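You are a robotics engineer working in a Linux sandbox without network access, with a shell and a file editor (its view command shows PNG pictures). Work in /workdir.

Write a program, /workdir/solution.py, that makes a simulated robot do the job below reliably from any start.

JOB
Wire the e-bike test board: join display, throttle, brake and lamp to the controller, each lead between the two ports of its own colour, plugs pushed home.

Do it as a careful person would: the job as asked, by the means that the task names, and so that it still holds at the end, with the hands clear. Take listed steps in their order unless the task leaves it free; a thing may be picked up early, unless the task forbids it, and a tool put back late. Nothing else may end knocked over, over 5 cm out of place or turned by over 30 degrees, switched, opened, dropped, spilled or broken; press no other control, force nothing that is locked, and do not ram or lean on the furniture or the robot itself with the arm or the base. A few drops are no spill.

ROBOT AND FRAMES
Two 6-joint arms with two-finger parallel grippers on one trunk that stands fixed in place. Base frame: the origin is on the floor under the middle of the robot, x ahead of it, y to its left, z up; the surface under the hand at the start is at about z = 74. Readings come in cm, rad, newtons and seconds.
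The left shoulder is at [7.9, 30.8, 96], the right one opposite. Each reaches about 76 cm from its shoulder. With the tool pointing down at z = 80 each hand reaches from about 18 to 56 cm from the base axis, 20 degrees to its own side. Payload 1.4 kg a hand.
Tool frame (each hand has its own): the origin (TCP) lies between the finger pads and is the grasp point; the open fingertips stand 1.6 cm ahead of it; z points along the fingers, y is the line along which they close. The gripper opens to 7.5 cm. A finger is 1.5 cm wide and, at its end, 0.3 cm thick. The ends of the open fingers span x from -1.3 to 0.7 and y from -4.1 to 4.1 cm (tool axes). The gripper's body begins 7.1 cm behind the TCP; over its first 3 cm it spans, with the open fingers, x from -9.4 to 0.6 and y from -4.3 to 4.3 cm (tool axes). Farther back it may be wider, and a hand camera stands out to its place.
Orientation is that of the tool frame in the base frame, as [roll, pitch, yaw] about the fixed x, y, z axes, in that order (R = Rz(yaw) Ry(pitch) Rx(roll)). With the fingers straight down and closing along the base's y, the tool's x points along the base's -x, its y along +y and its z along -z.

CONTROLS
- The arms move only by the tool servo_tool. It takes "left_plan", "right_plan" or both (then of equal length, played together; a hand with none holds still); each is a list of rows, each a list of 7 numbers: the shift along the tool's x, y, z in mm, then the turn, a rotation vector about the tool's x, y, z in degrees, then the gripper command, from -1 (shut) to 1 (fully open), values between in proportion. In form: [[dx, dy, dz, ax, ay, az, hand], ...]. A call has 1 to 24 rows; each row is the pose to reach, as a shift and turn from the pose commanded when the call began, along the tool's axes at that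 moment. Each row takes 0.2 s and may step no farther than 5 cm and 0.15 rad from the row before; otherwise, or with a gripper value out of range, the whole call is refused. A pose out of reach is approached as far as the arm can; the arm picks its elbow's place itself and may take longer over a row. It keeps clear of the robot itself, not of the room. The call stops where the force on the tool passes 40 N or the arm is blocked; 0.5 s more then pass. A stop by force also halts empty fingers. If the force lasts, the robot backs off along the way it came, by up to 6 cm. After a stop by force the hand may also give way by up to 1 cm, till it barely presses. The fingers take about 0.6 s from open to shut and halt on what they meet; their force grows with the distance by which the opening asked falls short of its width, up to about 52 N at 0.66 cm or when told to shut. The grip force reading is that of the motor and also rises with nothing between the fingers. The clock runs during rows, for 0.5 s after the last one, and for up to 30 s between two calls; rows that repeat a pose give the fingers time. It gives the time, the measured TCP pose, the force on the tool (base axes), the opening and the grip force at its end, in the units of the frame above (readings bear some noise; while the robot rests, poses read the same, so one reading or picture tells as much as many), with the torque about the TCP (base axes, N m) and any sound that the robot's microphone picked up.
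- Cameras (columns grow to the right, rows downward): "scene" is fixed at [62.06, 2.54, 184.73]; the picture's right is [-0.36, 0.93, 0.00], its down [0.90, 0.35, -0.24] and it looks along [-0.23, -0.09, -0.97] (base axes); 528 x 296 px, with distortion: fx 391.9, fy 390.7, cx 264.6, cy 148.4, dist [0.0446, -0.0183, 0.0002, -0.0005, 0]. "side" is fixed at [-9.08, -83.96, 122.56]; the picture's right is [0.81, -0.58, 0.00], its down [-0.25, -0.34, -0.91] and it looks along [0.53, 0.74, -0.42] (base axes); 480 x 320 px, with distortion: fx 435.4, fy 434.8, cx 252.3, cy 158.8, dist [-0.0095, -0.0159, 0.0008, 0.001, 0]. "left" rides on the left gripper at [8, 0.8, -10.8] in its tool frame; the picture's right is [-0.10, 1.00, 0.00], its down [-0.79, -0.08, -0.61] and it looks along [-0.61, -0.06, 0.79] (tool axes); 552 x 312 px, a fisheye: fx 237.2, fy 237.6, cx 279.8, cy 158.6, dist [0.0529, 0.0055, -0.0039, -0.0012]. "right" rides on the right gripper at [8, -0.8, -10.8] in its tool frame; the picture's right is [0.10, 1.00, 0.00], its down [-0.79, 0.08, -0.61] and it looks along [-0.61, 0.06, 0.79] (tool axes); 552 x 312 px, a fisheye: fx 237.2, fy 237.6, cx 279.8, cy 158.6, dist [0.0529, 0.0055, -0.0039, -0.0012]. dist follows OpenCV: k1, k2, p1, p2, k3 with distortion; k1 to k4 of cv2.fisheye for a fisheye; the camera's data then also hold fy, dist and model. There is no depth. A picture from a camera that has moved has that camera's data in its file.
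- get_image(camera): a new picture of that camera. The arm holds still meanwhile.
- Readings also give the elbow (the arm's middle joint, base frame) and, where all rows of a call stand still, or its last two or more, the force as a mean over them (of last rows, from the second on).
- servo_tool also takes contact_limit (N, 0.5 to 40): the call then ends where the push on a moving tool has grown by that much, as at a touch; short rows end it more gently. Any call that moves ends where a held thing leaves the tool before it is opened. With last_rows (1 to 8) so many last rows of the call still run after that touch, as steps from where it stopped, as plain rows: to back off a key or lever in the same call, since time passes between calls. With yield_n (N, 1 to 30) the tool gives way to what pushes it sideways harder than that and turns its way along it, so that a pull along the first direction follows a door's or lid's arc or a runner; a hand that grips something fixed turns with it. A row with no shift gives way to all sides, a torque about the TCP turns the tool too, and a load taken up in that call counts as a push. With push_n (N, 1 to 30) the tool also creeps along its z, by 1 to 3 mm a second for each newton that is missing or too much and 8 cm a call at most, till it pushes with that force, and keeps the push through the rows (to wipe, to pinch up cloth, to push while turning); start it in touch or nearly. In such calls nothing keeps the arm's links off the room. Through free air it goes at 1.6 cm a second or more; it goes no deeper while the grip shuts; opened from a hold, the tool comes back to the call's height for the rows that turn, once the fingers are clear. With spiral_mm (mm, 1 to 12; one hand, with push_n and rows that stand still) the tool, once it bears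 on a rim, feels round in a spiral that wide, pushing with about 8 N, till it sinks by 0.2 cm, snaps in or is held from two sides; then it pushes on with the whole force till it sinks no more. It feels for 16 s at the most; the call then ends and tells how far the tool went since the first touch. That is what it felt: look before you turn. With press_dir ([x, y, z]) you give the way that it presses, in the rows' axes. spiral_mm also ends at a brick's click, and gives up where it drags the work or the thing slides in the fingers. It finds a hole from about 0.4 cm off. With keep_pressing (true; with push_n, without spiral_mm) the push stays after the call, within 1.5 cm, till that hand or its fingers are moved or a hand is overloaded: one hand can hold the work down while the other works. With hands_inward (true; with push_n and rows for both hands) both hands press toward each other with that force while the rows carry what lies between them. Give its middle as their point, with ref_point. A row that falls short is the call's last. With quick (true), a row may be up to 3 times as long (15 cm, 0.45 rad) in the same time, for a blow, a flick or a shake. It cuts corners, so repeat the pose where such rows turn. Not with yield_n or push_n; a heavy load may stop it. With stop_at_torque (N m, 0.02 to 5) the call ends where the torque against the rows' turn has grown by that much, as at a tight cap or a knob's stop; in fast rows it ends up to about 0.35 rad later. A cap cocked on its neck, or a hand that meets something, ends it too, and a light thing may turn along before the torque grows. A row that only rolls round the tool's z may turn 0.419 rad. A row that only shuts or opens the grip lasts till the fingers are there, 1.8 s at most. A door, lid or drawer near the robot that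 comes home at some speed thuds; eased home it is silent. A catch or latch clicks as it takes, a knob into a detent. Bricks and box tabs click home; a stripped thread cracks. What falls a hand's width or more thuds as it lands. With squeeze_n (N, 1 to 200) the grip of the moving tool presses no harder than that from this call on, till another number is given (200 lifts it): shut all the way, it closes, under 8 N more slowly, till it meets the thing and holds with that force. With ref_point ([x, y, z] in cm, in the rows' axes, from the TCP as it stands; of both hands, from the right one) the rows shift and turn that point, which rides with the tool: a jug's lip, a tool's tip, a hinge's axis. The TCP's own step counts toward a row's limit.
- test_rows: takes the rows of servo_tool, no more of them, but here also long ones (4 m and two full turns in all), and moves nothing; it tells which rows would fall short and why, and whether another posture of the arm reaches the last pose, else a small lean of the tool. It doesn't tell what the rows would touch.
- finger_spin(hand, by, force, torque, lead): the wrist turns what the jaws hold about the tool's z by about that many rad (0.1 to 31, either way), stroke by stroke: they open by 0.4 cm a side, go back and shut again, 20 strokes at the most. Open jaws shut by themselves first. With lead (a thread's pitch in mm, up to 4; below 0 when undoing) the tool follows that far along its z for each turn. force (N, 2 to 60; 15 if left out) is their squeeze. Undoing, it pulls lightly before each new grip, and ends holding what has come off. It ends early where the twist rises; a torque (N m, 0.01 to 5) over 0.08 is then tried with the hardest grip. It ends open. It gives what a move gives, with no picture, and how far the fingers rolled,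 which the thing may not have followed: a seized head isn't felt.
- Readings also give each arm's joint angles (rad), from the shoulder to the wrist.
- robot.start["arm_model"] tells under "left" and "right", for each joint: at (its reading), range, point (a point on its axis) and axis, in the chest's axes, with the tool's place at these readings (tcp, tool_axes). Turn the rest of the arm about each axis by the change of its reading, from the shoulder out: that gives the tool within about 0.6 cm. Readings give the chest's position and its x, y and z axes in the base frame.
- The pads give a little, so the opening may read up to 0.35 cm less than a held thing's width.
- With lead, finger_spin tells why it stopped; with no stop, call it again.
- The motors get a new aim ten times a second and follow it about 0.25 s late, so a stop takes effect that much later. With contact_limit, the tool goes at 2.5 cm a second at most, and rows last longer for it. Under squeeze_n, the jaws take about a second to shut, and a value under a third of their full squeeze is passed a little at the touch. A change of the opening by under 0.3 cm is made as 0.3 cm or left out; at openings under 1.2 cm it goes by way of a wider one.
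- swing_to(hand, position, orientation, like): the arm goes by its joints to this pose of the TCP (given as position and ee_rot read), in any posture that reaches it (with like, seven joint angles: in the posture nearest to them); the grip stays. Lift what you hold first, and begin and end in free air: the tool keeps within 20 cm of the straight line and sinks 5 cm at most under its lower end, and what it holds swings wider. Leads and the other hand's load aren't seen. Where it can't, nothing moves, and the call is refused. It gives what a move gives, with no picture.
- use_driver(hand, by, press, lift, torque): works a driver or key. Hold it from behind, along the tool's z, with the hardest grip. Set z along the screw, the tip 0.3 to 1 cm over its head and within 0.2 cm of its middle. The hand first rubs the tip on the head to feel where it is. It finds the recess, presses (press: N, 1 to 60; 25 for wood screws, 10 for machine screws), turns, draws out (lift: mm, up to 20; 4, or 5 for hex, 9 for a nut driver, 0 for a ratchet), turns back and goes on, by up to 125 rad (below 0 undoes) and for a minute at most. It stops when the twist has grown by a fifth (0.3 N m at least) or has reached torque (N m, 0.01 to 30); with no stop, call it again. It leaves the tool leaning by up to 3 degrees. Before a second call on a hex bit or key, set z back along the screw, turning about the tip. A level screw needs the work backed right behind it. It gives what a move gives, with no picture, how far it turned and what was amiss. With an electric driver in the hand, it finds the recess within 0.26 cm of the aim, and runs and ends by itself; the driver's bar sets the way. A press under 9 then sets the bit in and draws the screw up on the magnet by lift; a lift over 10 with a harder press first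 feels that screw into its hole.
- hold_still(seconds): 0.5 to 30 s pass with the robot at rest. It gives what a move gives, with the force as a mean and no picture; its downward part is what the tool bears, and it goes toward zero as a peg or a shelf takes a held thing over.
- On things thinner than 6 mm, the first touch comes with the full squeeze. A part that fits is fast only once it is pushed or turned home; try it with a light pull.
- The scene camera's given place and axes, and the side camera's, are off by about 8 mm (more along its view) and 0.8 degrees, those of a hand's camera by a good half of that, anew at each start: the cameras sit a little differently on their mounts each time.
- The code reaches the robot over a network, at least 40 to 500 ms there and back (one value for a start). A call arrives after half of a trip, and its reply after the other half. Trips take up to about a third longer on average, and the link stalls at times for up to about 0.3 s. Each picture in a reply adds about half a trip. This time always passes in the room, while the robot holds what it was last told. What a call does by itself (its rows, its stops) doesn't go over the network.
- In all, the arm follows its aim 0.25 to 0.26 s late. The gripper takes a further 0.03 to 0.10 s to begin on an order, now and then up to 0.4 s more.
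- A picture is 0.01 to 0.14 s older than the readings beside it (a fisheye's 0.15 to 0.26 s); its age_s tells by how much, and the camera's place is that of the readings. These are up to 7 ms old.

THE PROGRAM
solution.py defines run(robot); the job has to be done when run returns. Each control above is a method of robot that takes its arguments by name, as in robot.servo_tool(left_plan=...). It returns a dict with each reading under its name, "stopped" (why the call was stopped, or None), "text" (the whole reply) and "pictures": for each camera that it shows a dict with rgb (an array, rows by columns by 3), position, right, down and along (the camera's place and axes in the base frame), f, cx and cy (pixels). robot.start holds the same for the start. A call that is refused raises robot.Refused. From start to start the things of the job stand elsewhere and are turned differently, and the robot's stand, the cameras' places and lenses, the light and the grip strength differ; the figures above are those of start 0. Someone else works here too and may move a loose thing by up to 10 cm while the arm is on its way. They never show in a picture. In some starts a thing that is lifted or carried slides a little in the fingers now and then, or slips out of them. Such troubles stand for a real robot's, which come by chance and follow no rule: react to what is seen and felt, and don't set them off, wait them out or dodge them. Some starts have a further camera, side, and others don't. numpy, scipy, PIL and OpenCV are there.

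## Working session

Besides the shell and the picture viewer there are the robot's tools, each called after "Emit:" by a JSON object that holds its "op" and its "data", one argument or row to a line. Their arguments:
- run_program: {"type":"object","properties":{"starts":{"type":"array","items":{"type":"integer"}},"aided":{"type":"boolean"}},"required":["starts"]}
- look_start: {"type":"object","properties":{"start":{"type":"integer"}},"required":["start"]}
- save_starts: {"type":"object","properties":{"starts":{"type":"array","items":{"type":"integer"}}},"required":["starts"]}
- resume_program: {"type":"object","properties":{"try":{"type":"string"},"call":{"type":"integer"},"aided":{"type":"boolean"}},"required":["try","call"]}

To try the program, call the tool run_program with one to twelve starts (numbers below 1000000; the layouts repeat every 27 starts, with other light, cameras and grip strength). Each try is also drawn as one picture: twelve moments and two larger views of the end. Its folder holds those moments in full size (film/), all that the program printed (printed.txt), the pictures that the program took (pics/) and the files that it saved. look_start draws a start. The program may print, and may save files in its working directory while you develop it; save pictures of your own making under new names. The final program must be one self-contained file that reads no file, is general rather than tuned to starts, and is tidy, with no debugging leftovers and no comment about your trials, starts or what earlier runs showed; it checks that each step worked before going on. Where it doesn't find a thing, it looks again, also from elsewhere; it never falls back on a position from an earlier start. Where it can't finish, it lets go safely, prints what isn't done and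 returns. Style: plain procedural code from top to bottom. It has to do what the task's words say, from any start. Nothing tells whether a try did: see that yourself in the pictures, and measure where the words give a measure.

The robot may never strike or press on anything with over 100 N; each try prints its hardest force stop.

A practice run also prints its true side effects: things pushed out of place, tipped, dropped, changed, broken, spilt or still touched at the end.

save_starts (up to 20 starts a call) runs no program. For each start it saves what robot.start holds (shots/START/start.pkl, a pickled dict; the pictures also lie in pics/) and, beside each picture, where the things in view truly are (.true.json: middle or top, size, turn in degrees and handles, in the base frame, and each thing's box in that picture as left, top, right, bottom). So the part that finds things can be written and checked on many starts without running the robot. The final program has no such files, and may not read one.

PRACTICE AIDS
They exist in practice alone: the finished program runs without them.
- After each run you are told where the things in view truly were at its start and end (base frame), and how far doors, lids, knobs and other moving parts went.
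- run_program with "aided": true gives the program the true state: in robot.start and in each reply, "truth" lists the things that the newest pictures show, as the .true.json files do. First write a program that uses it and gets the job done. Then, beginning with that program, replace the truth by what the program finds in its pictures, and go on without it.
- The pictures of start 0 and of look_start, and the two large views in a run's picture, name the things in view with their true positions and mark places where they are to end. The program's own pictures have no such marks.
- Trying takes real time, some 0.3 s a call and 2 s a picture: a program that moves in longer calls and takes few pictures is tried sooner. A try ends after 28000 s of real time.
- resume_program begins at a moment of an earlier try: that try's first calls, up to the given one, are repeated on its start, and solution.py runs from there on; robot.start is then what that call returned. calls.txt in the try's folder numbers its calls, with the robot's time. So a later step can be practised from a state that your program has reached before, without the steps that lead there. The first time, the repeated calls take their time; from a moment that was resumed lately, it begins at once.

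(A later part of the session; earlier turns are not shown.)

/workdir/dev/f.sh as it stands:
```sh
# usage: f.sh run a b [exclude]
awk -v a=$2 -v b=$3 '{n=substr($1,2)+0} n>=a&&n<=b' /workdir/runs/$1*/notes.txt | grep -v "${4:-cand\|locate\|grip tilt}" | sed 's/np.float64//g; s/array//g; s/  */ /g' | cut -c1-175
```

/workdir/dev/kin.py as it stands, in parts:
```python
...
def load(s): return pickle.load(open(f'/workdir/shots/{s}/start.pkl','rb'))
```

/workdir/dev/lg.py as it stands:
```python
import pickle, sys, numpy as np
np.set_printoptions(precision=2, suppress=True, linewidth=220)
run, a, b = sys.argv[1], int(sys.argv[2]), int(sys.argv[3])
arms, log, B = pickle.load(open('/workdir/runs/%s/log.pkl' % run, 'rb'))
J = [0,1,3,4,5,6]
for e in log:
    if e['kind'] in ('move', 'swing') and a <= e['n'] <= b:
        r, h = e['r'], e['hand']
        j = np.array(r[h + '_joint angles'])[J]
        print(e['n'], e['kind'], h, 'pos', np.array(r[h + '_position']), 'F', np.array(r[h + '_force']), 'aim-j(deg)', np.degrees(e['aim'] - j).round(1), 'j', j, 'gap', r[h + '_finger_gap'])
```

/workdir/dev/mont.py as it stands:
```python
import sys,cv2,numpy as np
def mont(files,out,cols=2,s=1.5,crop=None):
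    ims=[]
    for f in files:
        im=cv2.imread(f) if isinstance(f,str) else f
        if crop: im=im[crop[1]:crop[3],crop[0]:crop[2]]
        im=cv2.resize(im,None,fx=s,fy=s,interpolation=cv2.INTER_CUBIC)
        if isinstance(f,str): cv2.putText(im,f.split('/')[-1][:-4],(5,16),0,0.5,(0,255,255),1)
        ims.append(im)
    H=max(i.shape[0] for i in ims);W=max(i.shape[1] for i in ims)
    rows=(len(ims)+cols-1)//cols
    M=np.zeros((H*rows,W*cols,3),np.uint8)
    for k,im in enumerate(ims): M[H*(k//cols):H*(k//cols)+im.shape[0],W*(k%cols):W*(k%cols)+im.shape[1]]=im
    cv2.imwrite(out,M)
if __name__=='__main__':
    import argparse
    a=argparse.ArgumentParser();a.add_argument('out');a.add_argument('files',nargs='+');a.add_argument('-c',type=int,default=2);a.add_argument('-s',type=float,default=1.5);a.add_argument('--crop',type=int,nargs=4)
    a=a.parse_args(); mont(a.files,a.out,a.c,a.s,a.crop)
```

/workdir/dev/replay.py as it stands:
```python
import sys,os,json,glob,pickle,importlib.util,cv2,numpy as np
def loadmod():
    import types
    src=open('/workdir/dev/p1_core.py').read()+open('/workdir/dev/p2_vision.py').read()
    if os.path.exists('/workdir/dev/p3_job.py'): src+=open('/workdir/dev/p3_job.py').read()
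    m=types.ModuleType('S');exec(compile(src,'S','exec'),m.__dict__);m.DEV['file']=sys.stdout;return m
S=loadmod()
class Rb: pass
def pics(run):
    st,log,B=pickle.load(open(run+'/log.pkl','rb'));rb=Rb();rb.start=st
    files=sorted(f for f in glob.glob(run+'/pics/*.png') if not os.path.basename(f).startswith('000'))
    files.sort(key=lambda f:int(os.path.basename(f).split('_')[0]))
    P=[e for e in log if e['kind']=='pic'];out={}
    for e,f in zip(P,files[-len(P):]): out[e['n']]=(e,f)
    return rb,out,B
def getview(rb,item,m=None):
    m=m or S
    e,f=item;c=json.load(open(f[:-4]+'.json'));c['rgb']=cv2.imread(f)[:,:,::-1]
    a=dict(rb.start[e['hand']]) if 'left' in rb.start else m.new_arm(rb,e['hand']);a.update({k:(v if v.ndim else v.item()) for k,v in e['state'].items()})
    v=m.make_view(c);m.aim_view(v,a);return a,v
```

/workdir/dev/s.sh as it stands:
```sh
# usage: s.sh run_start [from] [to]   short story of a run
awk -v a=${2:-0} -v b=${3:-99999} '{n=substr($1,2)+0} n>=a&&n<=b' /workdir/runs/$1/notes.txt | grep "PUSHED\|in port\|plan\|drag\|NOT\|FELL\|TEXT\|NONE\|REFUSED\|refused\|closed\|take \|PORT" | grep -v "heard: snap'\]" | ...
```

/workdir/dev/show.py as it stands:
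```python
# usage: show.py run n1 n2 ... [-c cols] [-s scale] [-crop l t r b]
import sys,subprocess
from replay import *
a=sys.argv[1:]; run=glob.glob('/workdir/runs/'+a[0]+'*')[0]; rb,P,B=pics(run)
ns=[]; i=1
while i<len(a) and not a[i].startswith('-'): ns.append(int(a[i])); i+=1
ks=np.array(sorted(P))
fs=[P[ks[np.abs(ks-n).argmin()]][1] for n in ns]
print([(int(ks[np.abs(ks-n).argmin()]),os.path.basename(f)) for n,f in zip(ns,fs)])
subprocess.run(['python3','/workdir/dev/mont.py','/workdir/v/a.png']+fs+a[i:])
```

```bash
cd /workdir; for s in 18 25 5 21; do echo "== $s"; sh dev/s.sh 027_start$s | sed 's/take ([^)]*))* \[/take [/g; s/\[((\[[^]]*\]), (\([^)]*\)))\]/\1/g; s/closed \([0-9.]*\) \[[^]]*\]/closed \1/g' | cut -c1-330 | grep -v "PUSHED [0-9] force [0-9]* snapped True.*in port [0-9] \[[0-9]*. -\?0.0\?[0-9]\? " ; done
```

```text
== 18
[26 40] take [ 4.07 18.43 0.75] [0.03, 1. , 0. ] [30 46] closed 1.36  
[34 54] === PORT 6 None [37 59] plan (12, 180) [ 2.5 21.19 0.75] 70 cost -1.4 4 [39 65] take [-2.67 18.19 0.75] [-0.05, 1. , 0. ] [43 71] closed 1.29  
[195 284] === PORT 4 None [197 288] drag [ 2.27 13.02 0.75] (25, 0) [-2.79 -1.89 0. ] [200 298] FELL SHORT left [ 1.25 13.32 1.81] [-0.83 12.06 1.85] 
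[202 300] === PORT 4 None [205 306] drag [ 2.35 12.72 0.75] (43, 0) [-2.84 -1.89 0. ] 
[210 320] === PORT 4 None [213 326] drag [ 1.92 11.93 0.75] (25, 25) [-1.94 -1.97 0. ] [216 336] FELL SHORT left [ 1.57 12.84 1.7 ] [-0.45 10.81 1.85] 
[218 339] === PORT 4 None 
[222 347] === PORT 4 None [226 353] take [ 4.53 10.17 0.75] [ 0.39, -0.92, 0. ] [230 358] closed 1.53  [231 362] TEXT ['heard: pop'] [232 362] held NONE 0 
[234 366] === PORT 4 None [239 374] take [2.81 6.68 0.75] [ 0.47, -0.88, 0. ] [243 380] closed 1.29  [249 392] TEXT ["right hand out of reach, : row 4 (row 4: the arm would meet the robot's body; short by 1.3 cm and 0.052 rad) [265 411] PUSHED 4 force 3 snapped False inside False [268 416] FELL SHORT right [ -3.41 -18.41 12.01] 
[272 424] === PORT 4 None [277 433] take [1.84 5.8 0.75] [ 0.67, -0.74, 0. ] [281 439] closed 1.29  [287 451] TEXT ["right hand out of reach, : row 4 (row 4: the arm would meet the robot's body; short by 1.0 cm and 0.035 rad) [305 470] PUSHED 4 force 6 snapped False inside False [308 474] FELL SHORT right [ -3.48 -18.37 11.92] [
[312 483] === PORT 4 None [315 488] drag [0.04 6.01 0.75] (12, 0) [-1.88 -1.31 0. ] 
== 25
[22 37] take [ 4.11 18.43 0.75] [0.01, 1. , 0. ] [26 43] closed 1.37  
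[171 265] === PORT 4 None [175 273] take [ 1.22 10.74 0.75] [ 0.32, -0.95, 0. ] [179 279] closed 1.26  [180 283] FELL SHORT left [0.2 8.92 6.27] [0.67 6.21 8.11] 
[182 287] === PORT 4 None [187 296] take [ 1.52 10.48 0.75] [ 0.5 , -0.87, 0. ] [191 302] closed 1.34  [192 305] FELL SHORT left [-0.16 8.67 6.5 ] [0.64 6.21 8.04] 
[194 310] === PORT 4 None [199 319] take [1.17 9.76 0.75] [ 0.6, -0.8, 0. ] [203 325] closed 1.26  [204 328] FELL SHORT left [-0.19 8.65 6.49] [0.73 6.21 8.2 ] 
[206 332] === PORT 4 None [209 337] drag [-0.87 11.53 0.75] (12, 0) [-0.75 -1.46 0. ] 
[214 349] === PORT 4 None [219 359] take [1.43 8.83 0.75] [ 0.65, -0.76, 0. ] [223 365] closed 0.0  
[225 368] === PORT 4 None [230 378] take [1.47 8.86 0.75] [] 
[231 380] === PORT 4 None [236 389] take [1.48 8.85 0.75] [] 
[237 391] === PORT 4 None [240 396] drag [-0.5 11.21 0.75] (12, 0) [-0.99 -1.53 0. ] 
== 5
[24 42] take [ 4.09 18.41 0.75] [0.03, 1. , 0. ] [28 50] closed 1.37  
[32 59] === PORT 6 None [35 64] plan (12, 180) [ 1. 18.25 0.75] 60 cost -1.3 4 [37 71] take [-4.41 18.25 0.75] [0.01, 1. , 0. ] [41 78] closed 1.33  
[89 164] === PORT 5 None [93 173] take [ 4.15 40.92 0.75] [0.01, 1. , 0. ] [97 180] closed 1.37  [102 194] TEXT ['stopped in row 10 (right hand): the force on the tool passed its limit at 40 N  
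[208 366] === PORT 4 None [210 369] drag [ 0.76 11.67 0.75] (43, 0) [-1.72 -1.76 0. ] 
== 21
[22 41] take [ 4.09 18.46 0.75] [0.01, 1. , 0. ] [26 48] closed 1.36  
[181 315] === PORT 4 None [184 320] drag [ 0.59 11.72 0.75] (43, 0) [-1.43 -1.8 0. ] 
[189 334] === PORT 4 None [194 346] take [0.42 7.39 0.75] [ 0.3 , -0.95, 0. ] [198 354] closed 1.28  [238 411] PUSHED 4 force 32 snapped False inside True [246 427] in port 4 [35. 0.03 35. 0.03 0. 1. ] 
[246 427] === PORT 4 0.027917173832437747 [278 472] PUSHED 4 force 32 snapped False inside True [286 488] in port 4 [35. 0. 35. 0. 0. 1.] 
[374 642] === PORT 2 None [378 651] take [ 4.14 -40.96 0.75] [ 0., -1., 0.] [382 659] closed 1.36  [387 672] TEXT ['stopped in row 10 (left hand): the force on the tool passed its limit at 40 N  
```

```bash
cd /workdir; sh dev/f.sh 027_start6 283 333 "cand\|locate\|grip tilt\|  fit" | sed 's/\[-2.*//' | cut -c1-150; grep -c heard runs/027_start6/notes.txt
```

```text
[283 454] held [-0.62 0.04 1.31] 43.0 40 plug [ 1.87 -6.49 6.81] [ 1. -0. -0.] slide -0.52 TRUE [ 2. -6.44 6.7 ]-89.0/90 [ -2.78 -18.37 0.7 ]-180.0/90
[287 464] holder [-10. 18.29 0. ] 20 share 1.00 [-0.9 0.52 -0.39] [ 7.4 -1.8 19.1]
[288 464] held [-0.58 0.03 1.26] 43.0 42 plug [ 1.84 -6.48 6.88] [ 1. -0. -0.] slide -0.52 TRUE [ 2. -6.44 6.8 ]-89.0/90 [ -2.78 -18.37 0.7 ]-180.0/90
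[290 467] held [-0.49 0.04 1.16] 43.0 40 plug [ 4.39 -3.71 3.12] [ 1. 0. -0.01] slide -0.58 TRUE [ 4.64 -3.68 3. ]-89.0/89 [ -2.38 -18.38 0.7 ]180.0/9
[291 469] pin [-1.03 -0.08 0.06]
[292 470] pin [-0.59 0.25 0.05]
[293 472] pin [-0.48 0.08 0.16]
[294 473] pin [-0.55 -0.07 0.01]
[295 473] held [-0.5 0.03 1.16] 43.0 39 plug [ 5.43 -3.84 3. ] [ 1. -0. 0.] slide -0.40 TRUE [ 5.74 -3.8 2.9 ]-89.0/90 [ -2.38 -18.38 0.7 ]179.0/90
[296 475] pin [-0.4 -0.1 -0.03] [-1.7 -2. 0.2]
[297 477] pin [-0.2 -0.1 0.06] 
[298 478] pin [-0.13 -0.07 -0.02] [-7.1 -4.4 1.8]
[299 478] held [-0.48 0.02 1.18] 43.0 39 plug [ 5.81 -3.75 3.05] [ 1. 0.01 -0.01] slide -0.36 TRUE [ 6.04 -3.71 3. ]-89.0/90 [ -2.38 -18.38 0.7 ]179.0
[300 480] push 3 share 1.00 [-0.03 -0.11 0.07] [-8.4 -4.2 2.2]
[301 480] held [-0.49 0.01 1.17] 43.0 39 plug [ 5.83 -3.73 3.07] [ 1. -0. -0.01] slide -0.42 TRUE [ 6.14 -3.71 3. ]-89.0/90 [ -2.38 -18.38 0.7 ]179.0/
[302 482] push 6 share 1.00 [ 0.12 -0.07 0.08] [-8.4 -2.3 2.2]
[303 482] held [-0.48 0.02 1.18] 43.8 37 plug [ 5.95 -3.72 3.04] [ 1. 0. -0.01] slide -0.42 TRUE [ 6.24 -3.71 3. ]-89.0/90 [ -2.38 -18.38 0.7 ]179.0/9
[304 483] push 9 share 1.00 [ 0.14 -0.12 -0.03] [-13.7 -2.8 2.1]
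[305 483] held [-0.48 0.02 1.18] 43.9 39 plug [ 6.01 -3.73 3.03] [ 1. 0.01 -0.01] slide -0.44 TRUE [ 6.34 -3.71 3. ]-89.0/90 [ -2.38 -18.38 0.7 ]179.0
[306 485] push 12 share 1.00 [ 0.23 -0.14 0.05] [-16.7 -4.5 2.4]
[307 485] held [-0.47 0.03 1.18] 43.9 39 plug [ 6.09 -3.73 3.02] [ 1. 0.01 -0.01] slide -0.44 TRUE [ 6.34 -3.71 3. ]-89.0/91 [ -2.28 -18.38 0.7 ]179.0
[308 487] push 15 share 1.00 [ 0.34 -0.05 0.1 ] [-16.7 -1.4 1.1]
[309 487] held [-0.47 0.03 1.19] 43.8 38 plug [ 6.18 -3.73 3.01] [ 1. 0.01 -0.01] slide -0.40 TRUE [ 6.84 -3.72 3. ]-90.0/91 [ -2.28 -18.38 0.7 ]179.0
[310 488] push 18 share 1.00 [ 0.66 -0.09 0.02] 
[311 488] held [-0.47 0.03 1.18] 43.8 39 plug [ 6.55 -3.72 3. ] [1. 0. 0.01] slide -0.41 TRUE [ 6.84 -3.72 3. ]-90.0/91 [ -2.28 -18.38 0.7 ]179.0/90
[312 490] push 21 share 1.00 [ 0.74 -0.05 0.07] 
[313 490] held [-0.47 0.03 1.18] 44.0 39 plug [ 6.55 -3.72 3. ] [1. 0.01 0. ] slide -0.41 TRUE [ 6.84 -3.72 3. ]-90.0/91 [ -2.28 -18.38 0.7 ]178.0/90
[314 492] push 24 share 1.00 [ 0.71 -0.1 0.03] [-32. -5.7 1.1]
[315 492] held [-0.47 0.03 1.19] 44.0 39 plug [ 6.56 -3.72 3. ] [ 1. 0.01 -0. ] slide -0.40 TRUE [ 6.84 -3.72 3. ]-90.0/91 [ -2.28 -18.38 0.7 ]178.0/9
[316 493] push 27 share 0.90 [0.66 0.04 0.07] 
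[317 493] held [-0.47 0.03 1.19] 44.0 38 plug [ 6.55 -3.72 3. ] [ 1. 0.01 -0. ] slide -0.37 TRUE [ 6.84 -3.72 3. ]-90.0/91 [ -2.28 -18.28 0.7 ]178.0/9
[318 495] push 32 share 0.76 [ 0.57 -0.03 -0.03] 
[319 495] held [-0.47 0.03 1.19] 44.0 39 plug [ 6.56 -3.72 3.01] [ 1. 0. -0.] slide -0.38 TRUE [ 6.84 -3.72 3. ]-90.0/91 [ -2.28 -18.28 0.7 ]178.0/90
[320 498] PUSHED 3 force 32 snapped False inside True
[322 499] release [ 7.2 -1.8 19.5]
[329 514] taken 3 7 True
[329 514] in port 3 [16. 0.05 16. 0.05 0. 1. ] TRUE [ 6.84 -3.72 3. ]-88.0/90 [ -2.28 -18.28 0.7 ]178.0/90
[331 516] taken 3 7 True
[331 516] in port 3 [14. -0.02 14. -0.02 0. 1. ] TRUE [ 6.84 -3.72 3. ]-88.0/90 [ -2.28 -18.28 0.7 ]178.0/90
[333 518] taken 3 7 True
[333 518] in port 3 [17. -0. 15. -0.01 0. 1. ] TRUE [ 6.84 -3.72 3. ]-88.0/90 [ -2.28 -18.28 0.7 ]178.0/90
[333 518] === PORT 3 0.3
4
```

```bash
cd /workdir/dev; cat > tp.py <<'EOF'
import pickle, sys, numpy as np
np.set_printoptions(precision=1, suppress=True, linewidth=220)
run, col, a, b = sys.argv[1], sys.argv[2], int(sys.argv[3]), int(sys.argv[4])
arms, log, (B, RB) = pickle.load(open('/workdir/runs/%s/log.pkl' % run, 'rb'))
last = None
for e in log:
    tr = e['r'].get('truth') or e.get('truth')
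    if tr and a <= e['n'] <= b:
        tr = tr['things'] if isinstance(tr, dict) else tr
        s = ' '.join(str(RB.T @ (np.array(t['centre']) - B)) + '%s' % t.get('yaw') for t in tr if t['name'] == col + ' plug')
        if s != last: print(e['n'], s)
        last = s
EOF
python3 tp.py 027_start25 yellow 26 175 | awk 'NR<14 || NR%6==0'; python3 show.py 027_start25 32 80 173 -c 3 -s 1.2
```

```text
26 [ 3.8 18.4  0.7]-6.0 [-2.5 18.3  0.7]-5.0
27 [1.9 6.6 6.9]-95.0 [-4.3 18.2  0.7]-180.0
29 [0.9 6.9 0.8]-95.0 [-4.7 18.1  0.7]-179.0
30 [1.1 7.3 0.7]75.0 [-4.6 18.1  0.8]-179.0
31 [1.1 7.6 0.7]79.0 [-4.7 18.1  0.7]-179.0
39 [1.1 7.6 0.7]79.0 [-4.6 18.1  0.8]172.0
40 [ 0.7 10.2  0.9]6.0 [ 1.4 24.6  7.4]84.0
42 [ 0.7 10.2  0.9]6.0 [ 1.5 24.6  7.4]84.0
44 [ 0.7 10.2  0.9]7.0 [ 1.5 24.6  7.4]84.0
47 [ 0.9 10.5  0.7]22.0 [ 4.5 22.8  3. ]85.0
49 [ 0.9 10.5  0.7]21.0 [ 5.  22.5  3.1]85.0
50 [ 0.9 10.5  0.7]21.0 [ 5.4 22.3  2.9]85.0
52 [ 0.9 10.5  0.7]17.0 [ 5.7 22.6  3.2]85.0
62 [ 1.  10.6  0.7]16.0 [ 6.4 22.5  3. ]85.0
96 [ 1.1 10.6  0.7]13.0 [ 6.8 22.5  3. ]86.0
146 [ 1.2 10.7  0.7]13.0 [ 6.8 22.5  3. ]86.0
[(33, '042_left.png'), (80, '100_left.png'), (173, '206_left.png')]
```

View /workdir/v/a.png

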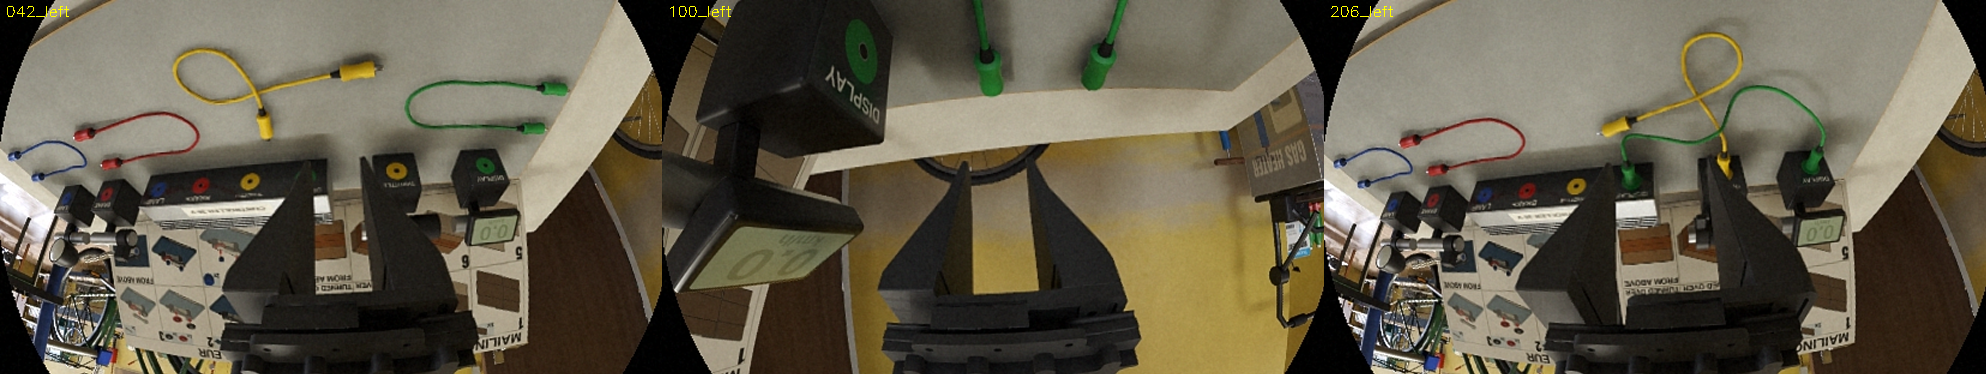

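```bash
cd /workdir/dev; python3 show.py 027_start6 329 -c 1 -s 1.7; cp ../v/a.png ../v/b1.png; python3 show.py 027_start10 328 -c 1 -s 1.7; python3 -c "
import cv2,numpy as np
cv2.imwrite('/workdir/v/a.png',np.hstack([cv2.imread('/workdir/v/b1.png'),cv2.imread('/workdir/v/a.png')]))"; sh f.sh 027_start10 296 316 "cand\|locate\|grip tilt\|  fit" | sed 's/TRUE \[[^]]*\][^ ]*/T/' | cut -c1-150; python3 lg.py 027_start10 309 312
```

```text
[(329, '371_right.png')]
[(329, '376_right.png')]
[296 517] held [-0.37 0.02 1.02] 43.9 48 plug [ 5.88 -22.52 2.72] [ 1. 0. -0.02] slide -0.46 T [ 5.92 -22.45 2.7 ]88.0/89
[297 519] push 3 share 1.00 [-0.05 -0.2 -0.35] [-8.3 1. 1.8]
[298 519] held [-0.37 0.02 1.02] 43.9 47 plug [ 5.89 -22.53 2.71] [ 1. 0. -0.02] slide -0.40 T [ 5.92 -22.45 2.7 ]88.0/89
[299 521] push 6 share 1.00 [0.07 0.05 0.1 ] [-13.9 0.7 1. ]
[300 521] held [-0.44 -0. 0.95] 39.4 48 plug [ 5.91 -22.58 3. ] [ 1. -0. -0.01] slide -0.41 T [ 5.92 -22.45 2.9 ]91.0/85
[301 523] push 9 share 1.00 [-0. 0.04 0. ] [-16.6 0. 3.2]
[302 523] held [-0.44 -0. 0.94] 39.0 49 plug [ 5.91 -22.61 3.03] [ 1. 0. -0.01] slide -0.39 T [ 5.92 -22.45 2.9 ]92.0/85
[303 525] push 12 share 1.00 [0.08 0.24 0.11] [-18.7 -2.3 3.2]
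[304 525] held [-0.44 -0. 0.94] 38.9 49 plug [ 5.91 -22.59 3.02] [ 1. 0. -0.01] slide -0.42 T [ 5.92 -22.45 2.9 ]92.0/85
[305 527] push 15 share 1.00 [ 0.1 -0.27 0.09] [-21.6 1.6 3.8]
[306 527] held [-0.44 -0.01 0.94] 39.0 49 plug [ 5.91 -22.62 3.02] [ 1. 0. -0.01] slide -0.39 T [ 5.92 -22.45 2.9 ]92.0/85
[307 528] push 18 share 1.00 [0.01 0.02 0.03] [-25.7 0.9 3. ]
[308 528] held [-0.44 -0. 0.94] 38.9 50 plug [ 5.91 -22.61 3.02] [ 1. 0. -0.01] slide -0.40 T [ 5.92 -22.45 2.9 ]92.0/85
[309 530] push 21 share 0.90 [-0. 0.06 0.03] [-21.5 -1.3 2.6]
[310 530] held [-0.44 -0. 0.94] 38.9 49 plug [ 5.91 -22.6 3.02] [ 1. 0. -0.01] slide -0.41 T [ 5.92 -22.45 2.9 ]92.0/85
[311 533] TEXT ['stopped in row 4 (right hand): the arm was blocked; the commanded pose is now the measured one']
[311 533] push 24 share 0.80 [-0.46 -0.04 -0.22] [ 0.5 0. -0.5]
[312 534] PUSHED 1 force 24 snapped False inside True
[314 536] release [ 1.7 -0.2 1.6]
309 move right pos [ 51.87 -28.36  79.16] F [-21.5  -1.3   2.6] aim-j(deg) [  0.3  -1.2  -6.4 -25.2   1.7   0.7] j [ 0.05  0.57  2.   -0.09  1.62  0.01] gap 1.27
311 move right pos [ 51.49 -28.43  78.96] F [ 0.5  0.  -0.5] aim-j(deg) [ -0.8  -1.2  -6.5 -26.2   1.8  -0.9] j [ 0.05  0.57  2.   -0.08  1.61  0.01] gap 1.27
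312 move right pos [ 51.35 -28.28  78.86] F [-0.6 -0.1  0.4] aim-j(deg) [ 0.3 -0.2  0.5 -1.6  0.   0. ] j [ 0.05  0.57  2.   -0.08  1.61  0.01] gap 1.27
```

View /workdir/v/a.png

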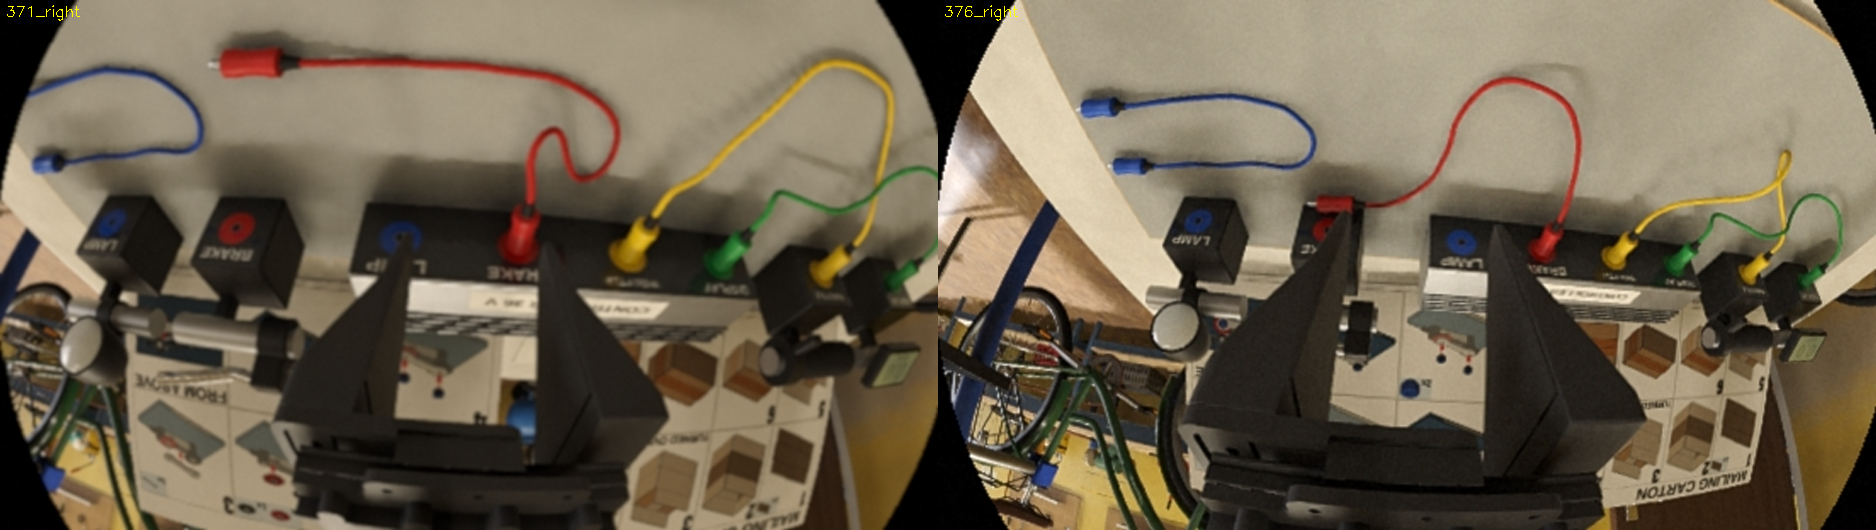

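```bash
cd /workdir/dev; sh f.sh 027_start10 287 297 "cand\|grip tilt\|  fit" | sed 's/TRUE \[[^]]*\][^ ]*/T/' | cut -c1-150; python3 lg.py 027_start10 289 297 | cut -c1-150; cat > pp.py <<'EOF'
# believed / true plug place at the last look before the pushes, and the outcome
import re, sys, glob, numpy as np
num = lambda s: np.array([float(x) for x in s.split()])
for run in sorted(sum((glob.glob('/workdir/runs/%s*' % p) for p in sys.argv[1:]), [])):
    rows, pins, pushed = [], [], False
    for l in open(run + '/notes.txt'):
        if '  held [' in l:
            b = num(re.search(r'plug \[([^]]*)\]', l).group(1)); t = [num(x) for x in re.findall(r'\[([^]]*)\]-?\d', l.split('TRUE')[1])] if 'TRUE' in l else [b]
            t = min(t, key=lambda x: np.linalg.norm(x - b)); rows.append((b, t, pushed))
        elif '] push ' in l: pushed = True
        elif 'PORT' in l: rows, pushed = [], False
        elif 'PUSHED' in l:
            port = int(l.split()[3]); y = (-34.6, -22.6, -11.13, -3.71, 3.71, 11.13, 22.6, 34.6)[port]
            pre = [r for r in rows if not r[2]][-1]; post = [r for r in rows if r[2]]
            print(run[-10:].split('/')[-1].replace('start', ''), port, 'b %.2f %.2f %.2f' % tuple(pre[0] - [5.95, y, 3]), 't %.2f' % (pre[1][0] - 5.95), '|', ' '.join('%d' % round(100 * (r[0][0] - pre[0][0])) for r in post), '|', l.split()[5], l.split()[7][0])
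            rows, pushed = [], False
EOF
python3 pp.py 026 027 | awk '{print}' | head -100
```

```text
[287 504] locate 5 shift [0.04 0.02 0.04] [ 0.01 -0.06 -0.01] res 0.14
[287 504] held [-0.43 0.03 1.1 ] 43.9 46 plug [ 1.69 -25.18 7.36] [ 1. -0. -0.01] slide -0.48 T [ 1.6 -25.09 7.3 ]88.0/90
[289 507] locate 4 shift [-0.09 -0.09 -0.09] [-0.14 0.01 -0.1 ] res 0.12
[289 507] held [-0.39 0.02 1.02] 43.9 45 plug [ 4.27 -22.97 2.88] [ 1. -0. -0.01] slide -0.54 T [ 4.24 -22.9 2.8 ]88.0/90
[290 510] pin [-1.08 0.01 -0.06]
[291 511] pin [-0.52 0.02 0. ]
[292 511] locate 4 shift [ 0.01 0.03 -0. ] [ 0.07 -0. 0.07] res 0.14
[292 511] held [-0.38 0.02 1.03] 43.9 45 plug [ 5.43 -22.52 2.98] [ 1. -0. 0.] slide -0.44 T [ 5.42 -22.46 2.9 ]88.0/91
[293 513] pin [-0.07 -0.15 0.18] [-2.3 0.2 -0.8]
[294 515] pin [-0.1 0.08 -0.38] [-1.6 -0.1 -0.9]
[295 517] pin [-0.04 0.08 -0.33] [-3.6 -1.1 0.4]
[296 517] locate 4 shift [-0.02 0. -0.01] [ 0.06 -0.03 -0.05] res 0.14
[296 517] held [-0.37 0.02 1.02] 43.9 48 plug [ 5.88 -22.52 2.72] [ 1. 0. -0.02] slide -0.46 T [ 5.92 -22.45 2.7 ]88.0/89
[297 519] push 3 share 1.00 [-0.05 -0.2 -0.35] [-8.3 1. 1.8]
290 move right pos [ 50.27 -28.16  78.8 ] F [-4.  -0.6 -0.2] aim-j(deg) [ 0.1  0.1 -0.7 -0.  -0.1 -0. ] j [ 0.07  0.52  2.16 -0.28  1.64  0.03] gap 1.
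291 move right pos [ 50.78 -28.11  78.8 ] F [-1.6  0.3 -0.3] aim-j(deg) [ 0.  -0.1 -0.5  0.3 -0.2 -0.1] j [ 0.07  0.54  2.14 -0.28  1.64  0.03] gap 1.
293 move right pos [ 51.2  -28.31  79.  ] F [-2.3  0.2 -0.8] aim-j(deg) [ 0.3  0.  -0.4  0.2 -0.   0. ] j [ 0.06  0.54  2.12 -0.27  1.64  0.03] gap 1.
294 move right pos [ 51.27 -28.15  78.59] F [-1.6 -0.1 -0.9] aim-j(deg) [ 0.  -0.5 -0.1 -0.8  0.1 -0. ] j [ 0.06  0.56  2.1  -0.25  1.64  0.03] gap 1.
295 move right pos [ 51.29 -28.16  78.6 ] F [-3.6 -1.1  0.4] aim-j(deg) [ 0.  -0.1 -0.6 -0.7  0.  -0. ] j [ 0.06  0.56  2.1  -0.24  1.64  0.03] gap 1.
297 move right pos [ 51.33 -28.38  78.61] F [-8.3  1.   1.8] aim-j(deg) [-0.4  0.3 -1.6 -5.4  1.  -0.8] j [ 0.06  0.56  2.1  -0.24  1.64  0.02] gap 1.
026_0 4 b -0.16 0.04 0.04 t 0.11 | 3 11 25 31 34 38 | 21 T
026_0 5 b 0.11 0.02 0.01 t 0.12 | 3 14 26 28 37 41 | 21 T
026_0 7 b 0.15 0.03 -0.01 t 0.13 | 11 36 46 54 | 15 T
026_0 6 b 0.05 -0.03 -0.03 t 0.13 | 11 19 30 44 | 15 T
026_0 3 b 0.06 0.00 0.02 t 0.10 | 2 15 22 29 34 41 45 | 24 T
026_0 1 b 0.15 0.04 0.05 t 0.07 | 10 20 26 33 55 | 18 T
026_0 2 b 0.13 -0.03 0.02 t 0.18 | 2 11 15 24 32 | 18 T
026_0 0 b 0.21 0.02 0.03 t -0.03 | 7 30 48 62 68 | 18 T
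26_14 4 b 0.08 -0.01 0.29 t 0.09 | 13 29 31 | 12 T
26_14 5 b 0.09 -0.24 -0.15 t -0.02 | 15 21 26 38 43 48 | 21 T
26_14 7 b 0.13 0.05 -0.05 t 0.04 | 17 25 38 43 53 60 78 | 24 T
26_14 6 b -0.06 -0.12 -0.44 t -0.04 | 0 0 -2 -2 -1 -3 -3 -3 | 27 F
26_14 6 b 0.06 -0.04 0.16 t 0.06 | 3 19 13 14 17 22 26 52 | 27 T
26_14 3 b -0.03 -0.03 0.03 t 0.11 | 1 12 21 23 34 | 18 T
26_14 1 b 0.40 0.09 0.14 t -0.16 | 10 30 49 63 84 | 18 T
26_14 2 b 0.01 -0.03 -0.01 t 0.02 | 1 5 20 27 29 34 | 21 T
26_14 0 b 0.11 0.00 0.02 t 0.06 | 13 25 52 54 60 | 18 T
26_20 4 b -0.16 0.05 -0.08 t 0.08 | 2 10 16 28 31 37 41 | 24 T
26_20 5 b 0.11 0.04 0.03 t -0.01 | 9 18 25 32 35 38 45 | 24 T
26_20 7 b 0.19 0.01 0.02 t 0.02 | 11 29 31 40 58 58 64 87 | 27 T
26_20 6 b 0.11 0.00 -0.11 t 0.05 | 6 26 38 54 | 15 T
26_20 3 b 0.12 -0.01 0.18 t 0.07 | 10 26 27 29 32 36 41 | 24 T
26_20 1 b 0.13 0.00 0.06 t 0.10 | 2 9 23 26 32 35 38 42 | 27 T
26_20 2 b 0.14 -0.03 0.01 t 0.17 | 7 12 21 29 50 | 18 T
26_20 0 b 0.12 0.01 -0.05 t -0.07 | 13 20 36 57 64 74 77 | 24 T
026_3 4 b -0.01 0.04 0.06 t 0.13 | 2 12 19 25 32 36 | 21 T
026_3 5 b 0.15 0.03 0.01 t 0.09 | 1 13 23 25 32 36 39 | 24 T
026_3 7 b 0.21 0.06 0.05 t 0.08 | 12 15 33 42 45 59 62 56 | 27 F
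026_3 7 b 0.59 0.07 -0.02 t 0.48 | 17 10 19 17 30 24 30 | 24 T
026_3 6 b -0.09 0.00 0.14 t 0.04 | 10 28 29 31 36 44 49 51 52 | 32 F
026_3 6 b 0.47 -0.06 0.00 t 0.64 | 2 3 3 6 | 15 T
026_3 3 b 0.09 0.05 0.05 t 0.07 | 6 19 31 36 44 | 18 T
026_3 1 b 0.15 0.06 0.03 t 0.06 | 14 20 29 35 | 15 T
026_3 2 b 0.08 -0.05 -0.12 t 0.01 | 8 18 26 33 40 43 | 21 T
026_3 0 b 0.20 0.04 0.03 t 0.02 | 14 33 57 | 12 T
27_10 6 b 0.06 -0.04 0.12 t 0.13 | 8 31 35 41 | 15 T
27_10 5 b 0.13 0.03 0.05 t 0.10 | 1 6 15 19 25 29 35 | 24 T
27_10 7 b 0.00 0.10 0.02 t 0.05 | 25 13 42 44 | 15 T
27_10 4 b -0.04 0.16 -0.06 t 0.03 | -1 21 45 45 47 49 | 21 T
27_10 3 b 0.06 0.00 0.03 t 0.07 | 2 22 30 36 45 | 18 T
27_10 1 b -0.07 0.08 -0.28 t -0.03 | 1 3 3 3 3 3 3 | 24 F
27_18 6 b 0.02 0.01 0.10 t 0.20 | 1 14 17 24 27 | 18 T
27_18 5 b 0.00 0.07 -0.01 t -0.01 | 3 14 24 36 40 45 50 | 24 T
27_18 7 b 0.14 0.04 0.00 t 0.10 | 4 10 25 32 39 56 59 59 | 27 T
27_18 4 b -1.36 0.54 -0.83 t -2.35 | 3 | 3 F
27_18 4 b -0.21 -0.12 -0.23 t -1.12 | 0 3 | 6 F
27_21 6 b 0.09 -0.01 0.11 t 0.12 | 1 8 14 21 23 32 33 37 | 27 T
27_21 5 b 0.20 0.01 -0.03 t 0.08 | 11 23 33 40 45 | 18 T
27_21 7 b 0.03 0.06 0.05 t 0.09 | 6 20 19 32 35 50 46 56 | 27 T
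27_21 4 b -0.03 0.03 0.05 t 0.03 | 8 21 34 41 48 86 86 86 86 86 | 32 F
27_21 4 b 0.89 -0.07 -0.14 t 0.83 | 0 1 0 5 6 6 5 6 6 6 | 32 F
27_21 3 b 0.07 0.00 0.00 t 0.08 | 19 34 46 | 12 T
27_21 1 b 0.19 0.02 0.03 t 0.09 | 8 21 33 38 41 | 18 T
27_21 2 b 0.21 -0.15 -0.28 t -0.18 | 20 54 67 | 12 T
27_21 0 b 0.24 0.01 0.07 t 0.02 | 18 33 61 | 12 T
27_25 6 b 0.28 0.00 0.25 t 0.19 | 3 9 20 27 36 | 18 T
27_25 5 b 0.06 0.04 0.01 t 0.08 | 2 8 29 35 43 48 | 21 T
27_25 7 b 0.22 0.02 0.01 t 0.04 | 8 18 34 49 | 15 T
027_5 6 b 0.04 0.00 0.18 t 0.25 | 2 8 18 23 | 15 T
027_5 5 b -0.03 0.04 0.15 t 0.08 | 6 12 16 24 32 35 41 | 24 T
027_5 7 b 0.05 0.08 0.00 t 0.03 | 9 21 32 41 54 63 75 | 24 T
027_5 4 b -0.15 0.04 0.07 t 0.03 | 7 20 31 38 41 | 18 T
027_5 3 b 0.06 -0.04 -0.01 t 0.08 | 1 8 15 24 32 37 | 21 T
027_5 1 b 0.02 -0.02 0.13 t 0.05 | 9 19 25 27 30 38 41 | 24 T
027_5 2 b 0.00 -0.07 0.03 t 0.03 | 4 6 14 23 29 36 41 | 24 T
027_5 0 b 0.18 0.00 0.02 t -0.03 | 19 25 26 48 65 67 87 89 | 27 T
027_6 6 b 0.18 -0.04 0.11 t 0.19 | 2 21 31 39 | 15 T
027_6 5 b 0.09 0.02 -0.01 t 0.02 | 6 17 24 32 36 41 46 69 | 27 T
027_6 7 b 0.11 0.00 0.04 t 0.07 | 14 11 31 47 67 | 18 T
027_6 4 b 0.27 -0.19 0.04 t -0.30 | 25 64 65 66 68 71 74 77 78 | 32 F
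027_6 4 b 0.55 -0.02 0.19 t 0.71 | -1 -2 -2 -1 | 15 T
027_6 3 b -0.14 -0.04 0.05 t 0.09 | 2 14 20 28 37 74 74 75 74 75 | 32 F
027_6 3 b 0.68 0.04 -0.09 t 0.90 | 1 1 1 2 4 4 5 5 5 5 | 32 F
027_6 3 b 0.61 0.02 -0.08 t 0.89 | 2 1 1 5 4 5 5 5 5 | 32 F
027_6 3 b 0.45 -0.03 0.12 t 0.89 | -8 -9 -10 -14 -13 -13 -13 -13 -13 | 32 F
027_6 3 b 0.42 0.02 0.10 t 0.90 | -3 -3 -1 -1 -1 -1 -1 -1 -1 | 32 F
027_6 3 b 0.38 -0.01 0.12 t 0.90 | 3 3 1 2 2 2 2 -1 -1 | 32 F
027_6 3 b 0.43 0.00 0.13 t 0.90 | 0 1 0 2 1 0 0 1 -3 | 32 F
027_6 3 b 0.49 0.03 0.09 t 0.90 | 0 0 3 2 2 2 2 2 2 | 32 F
```

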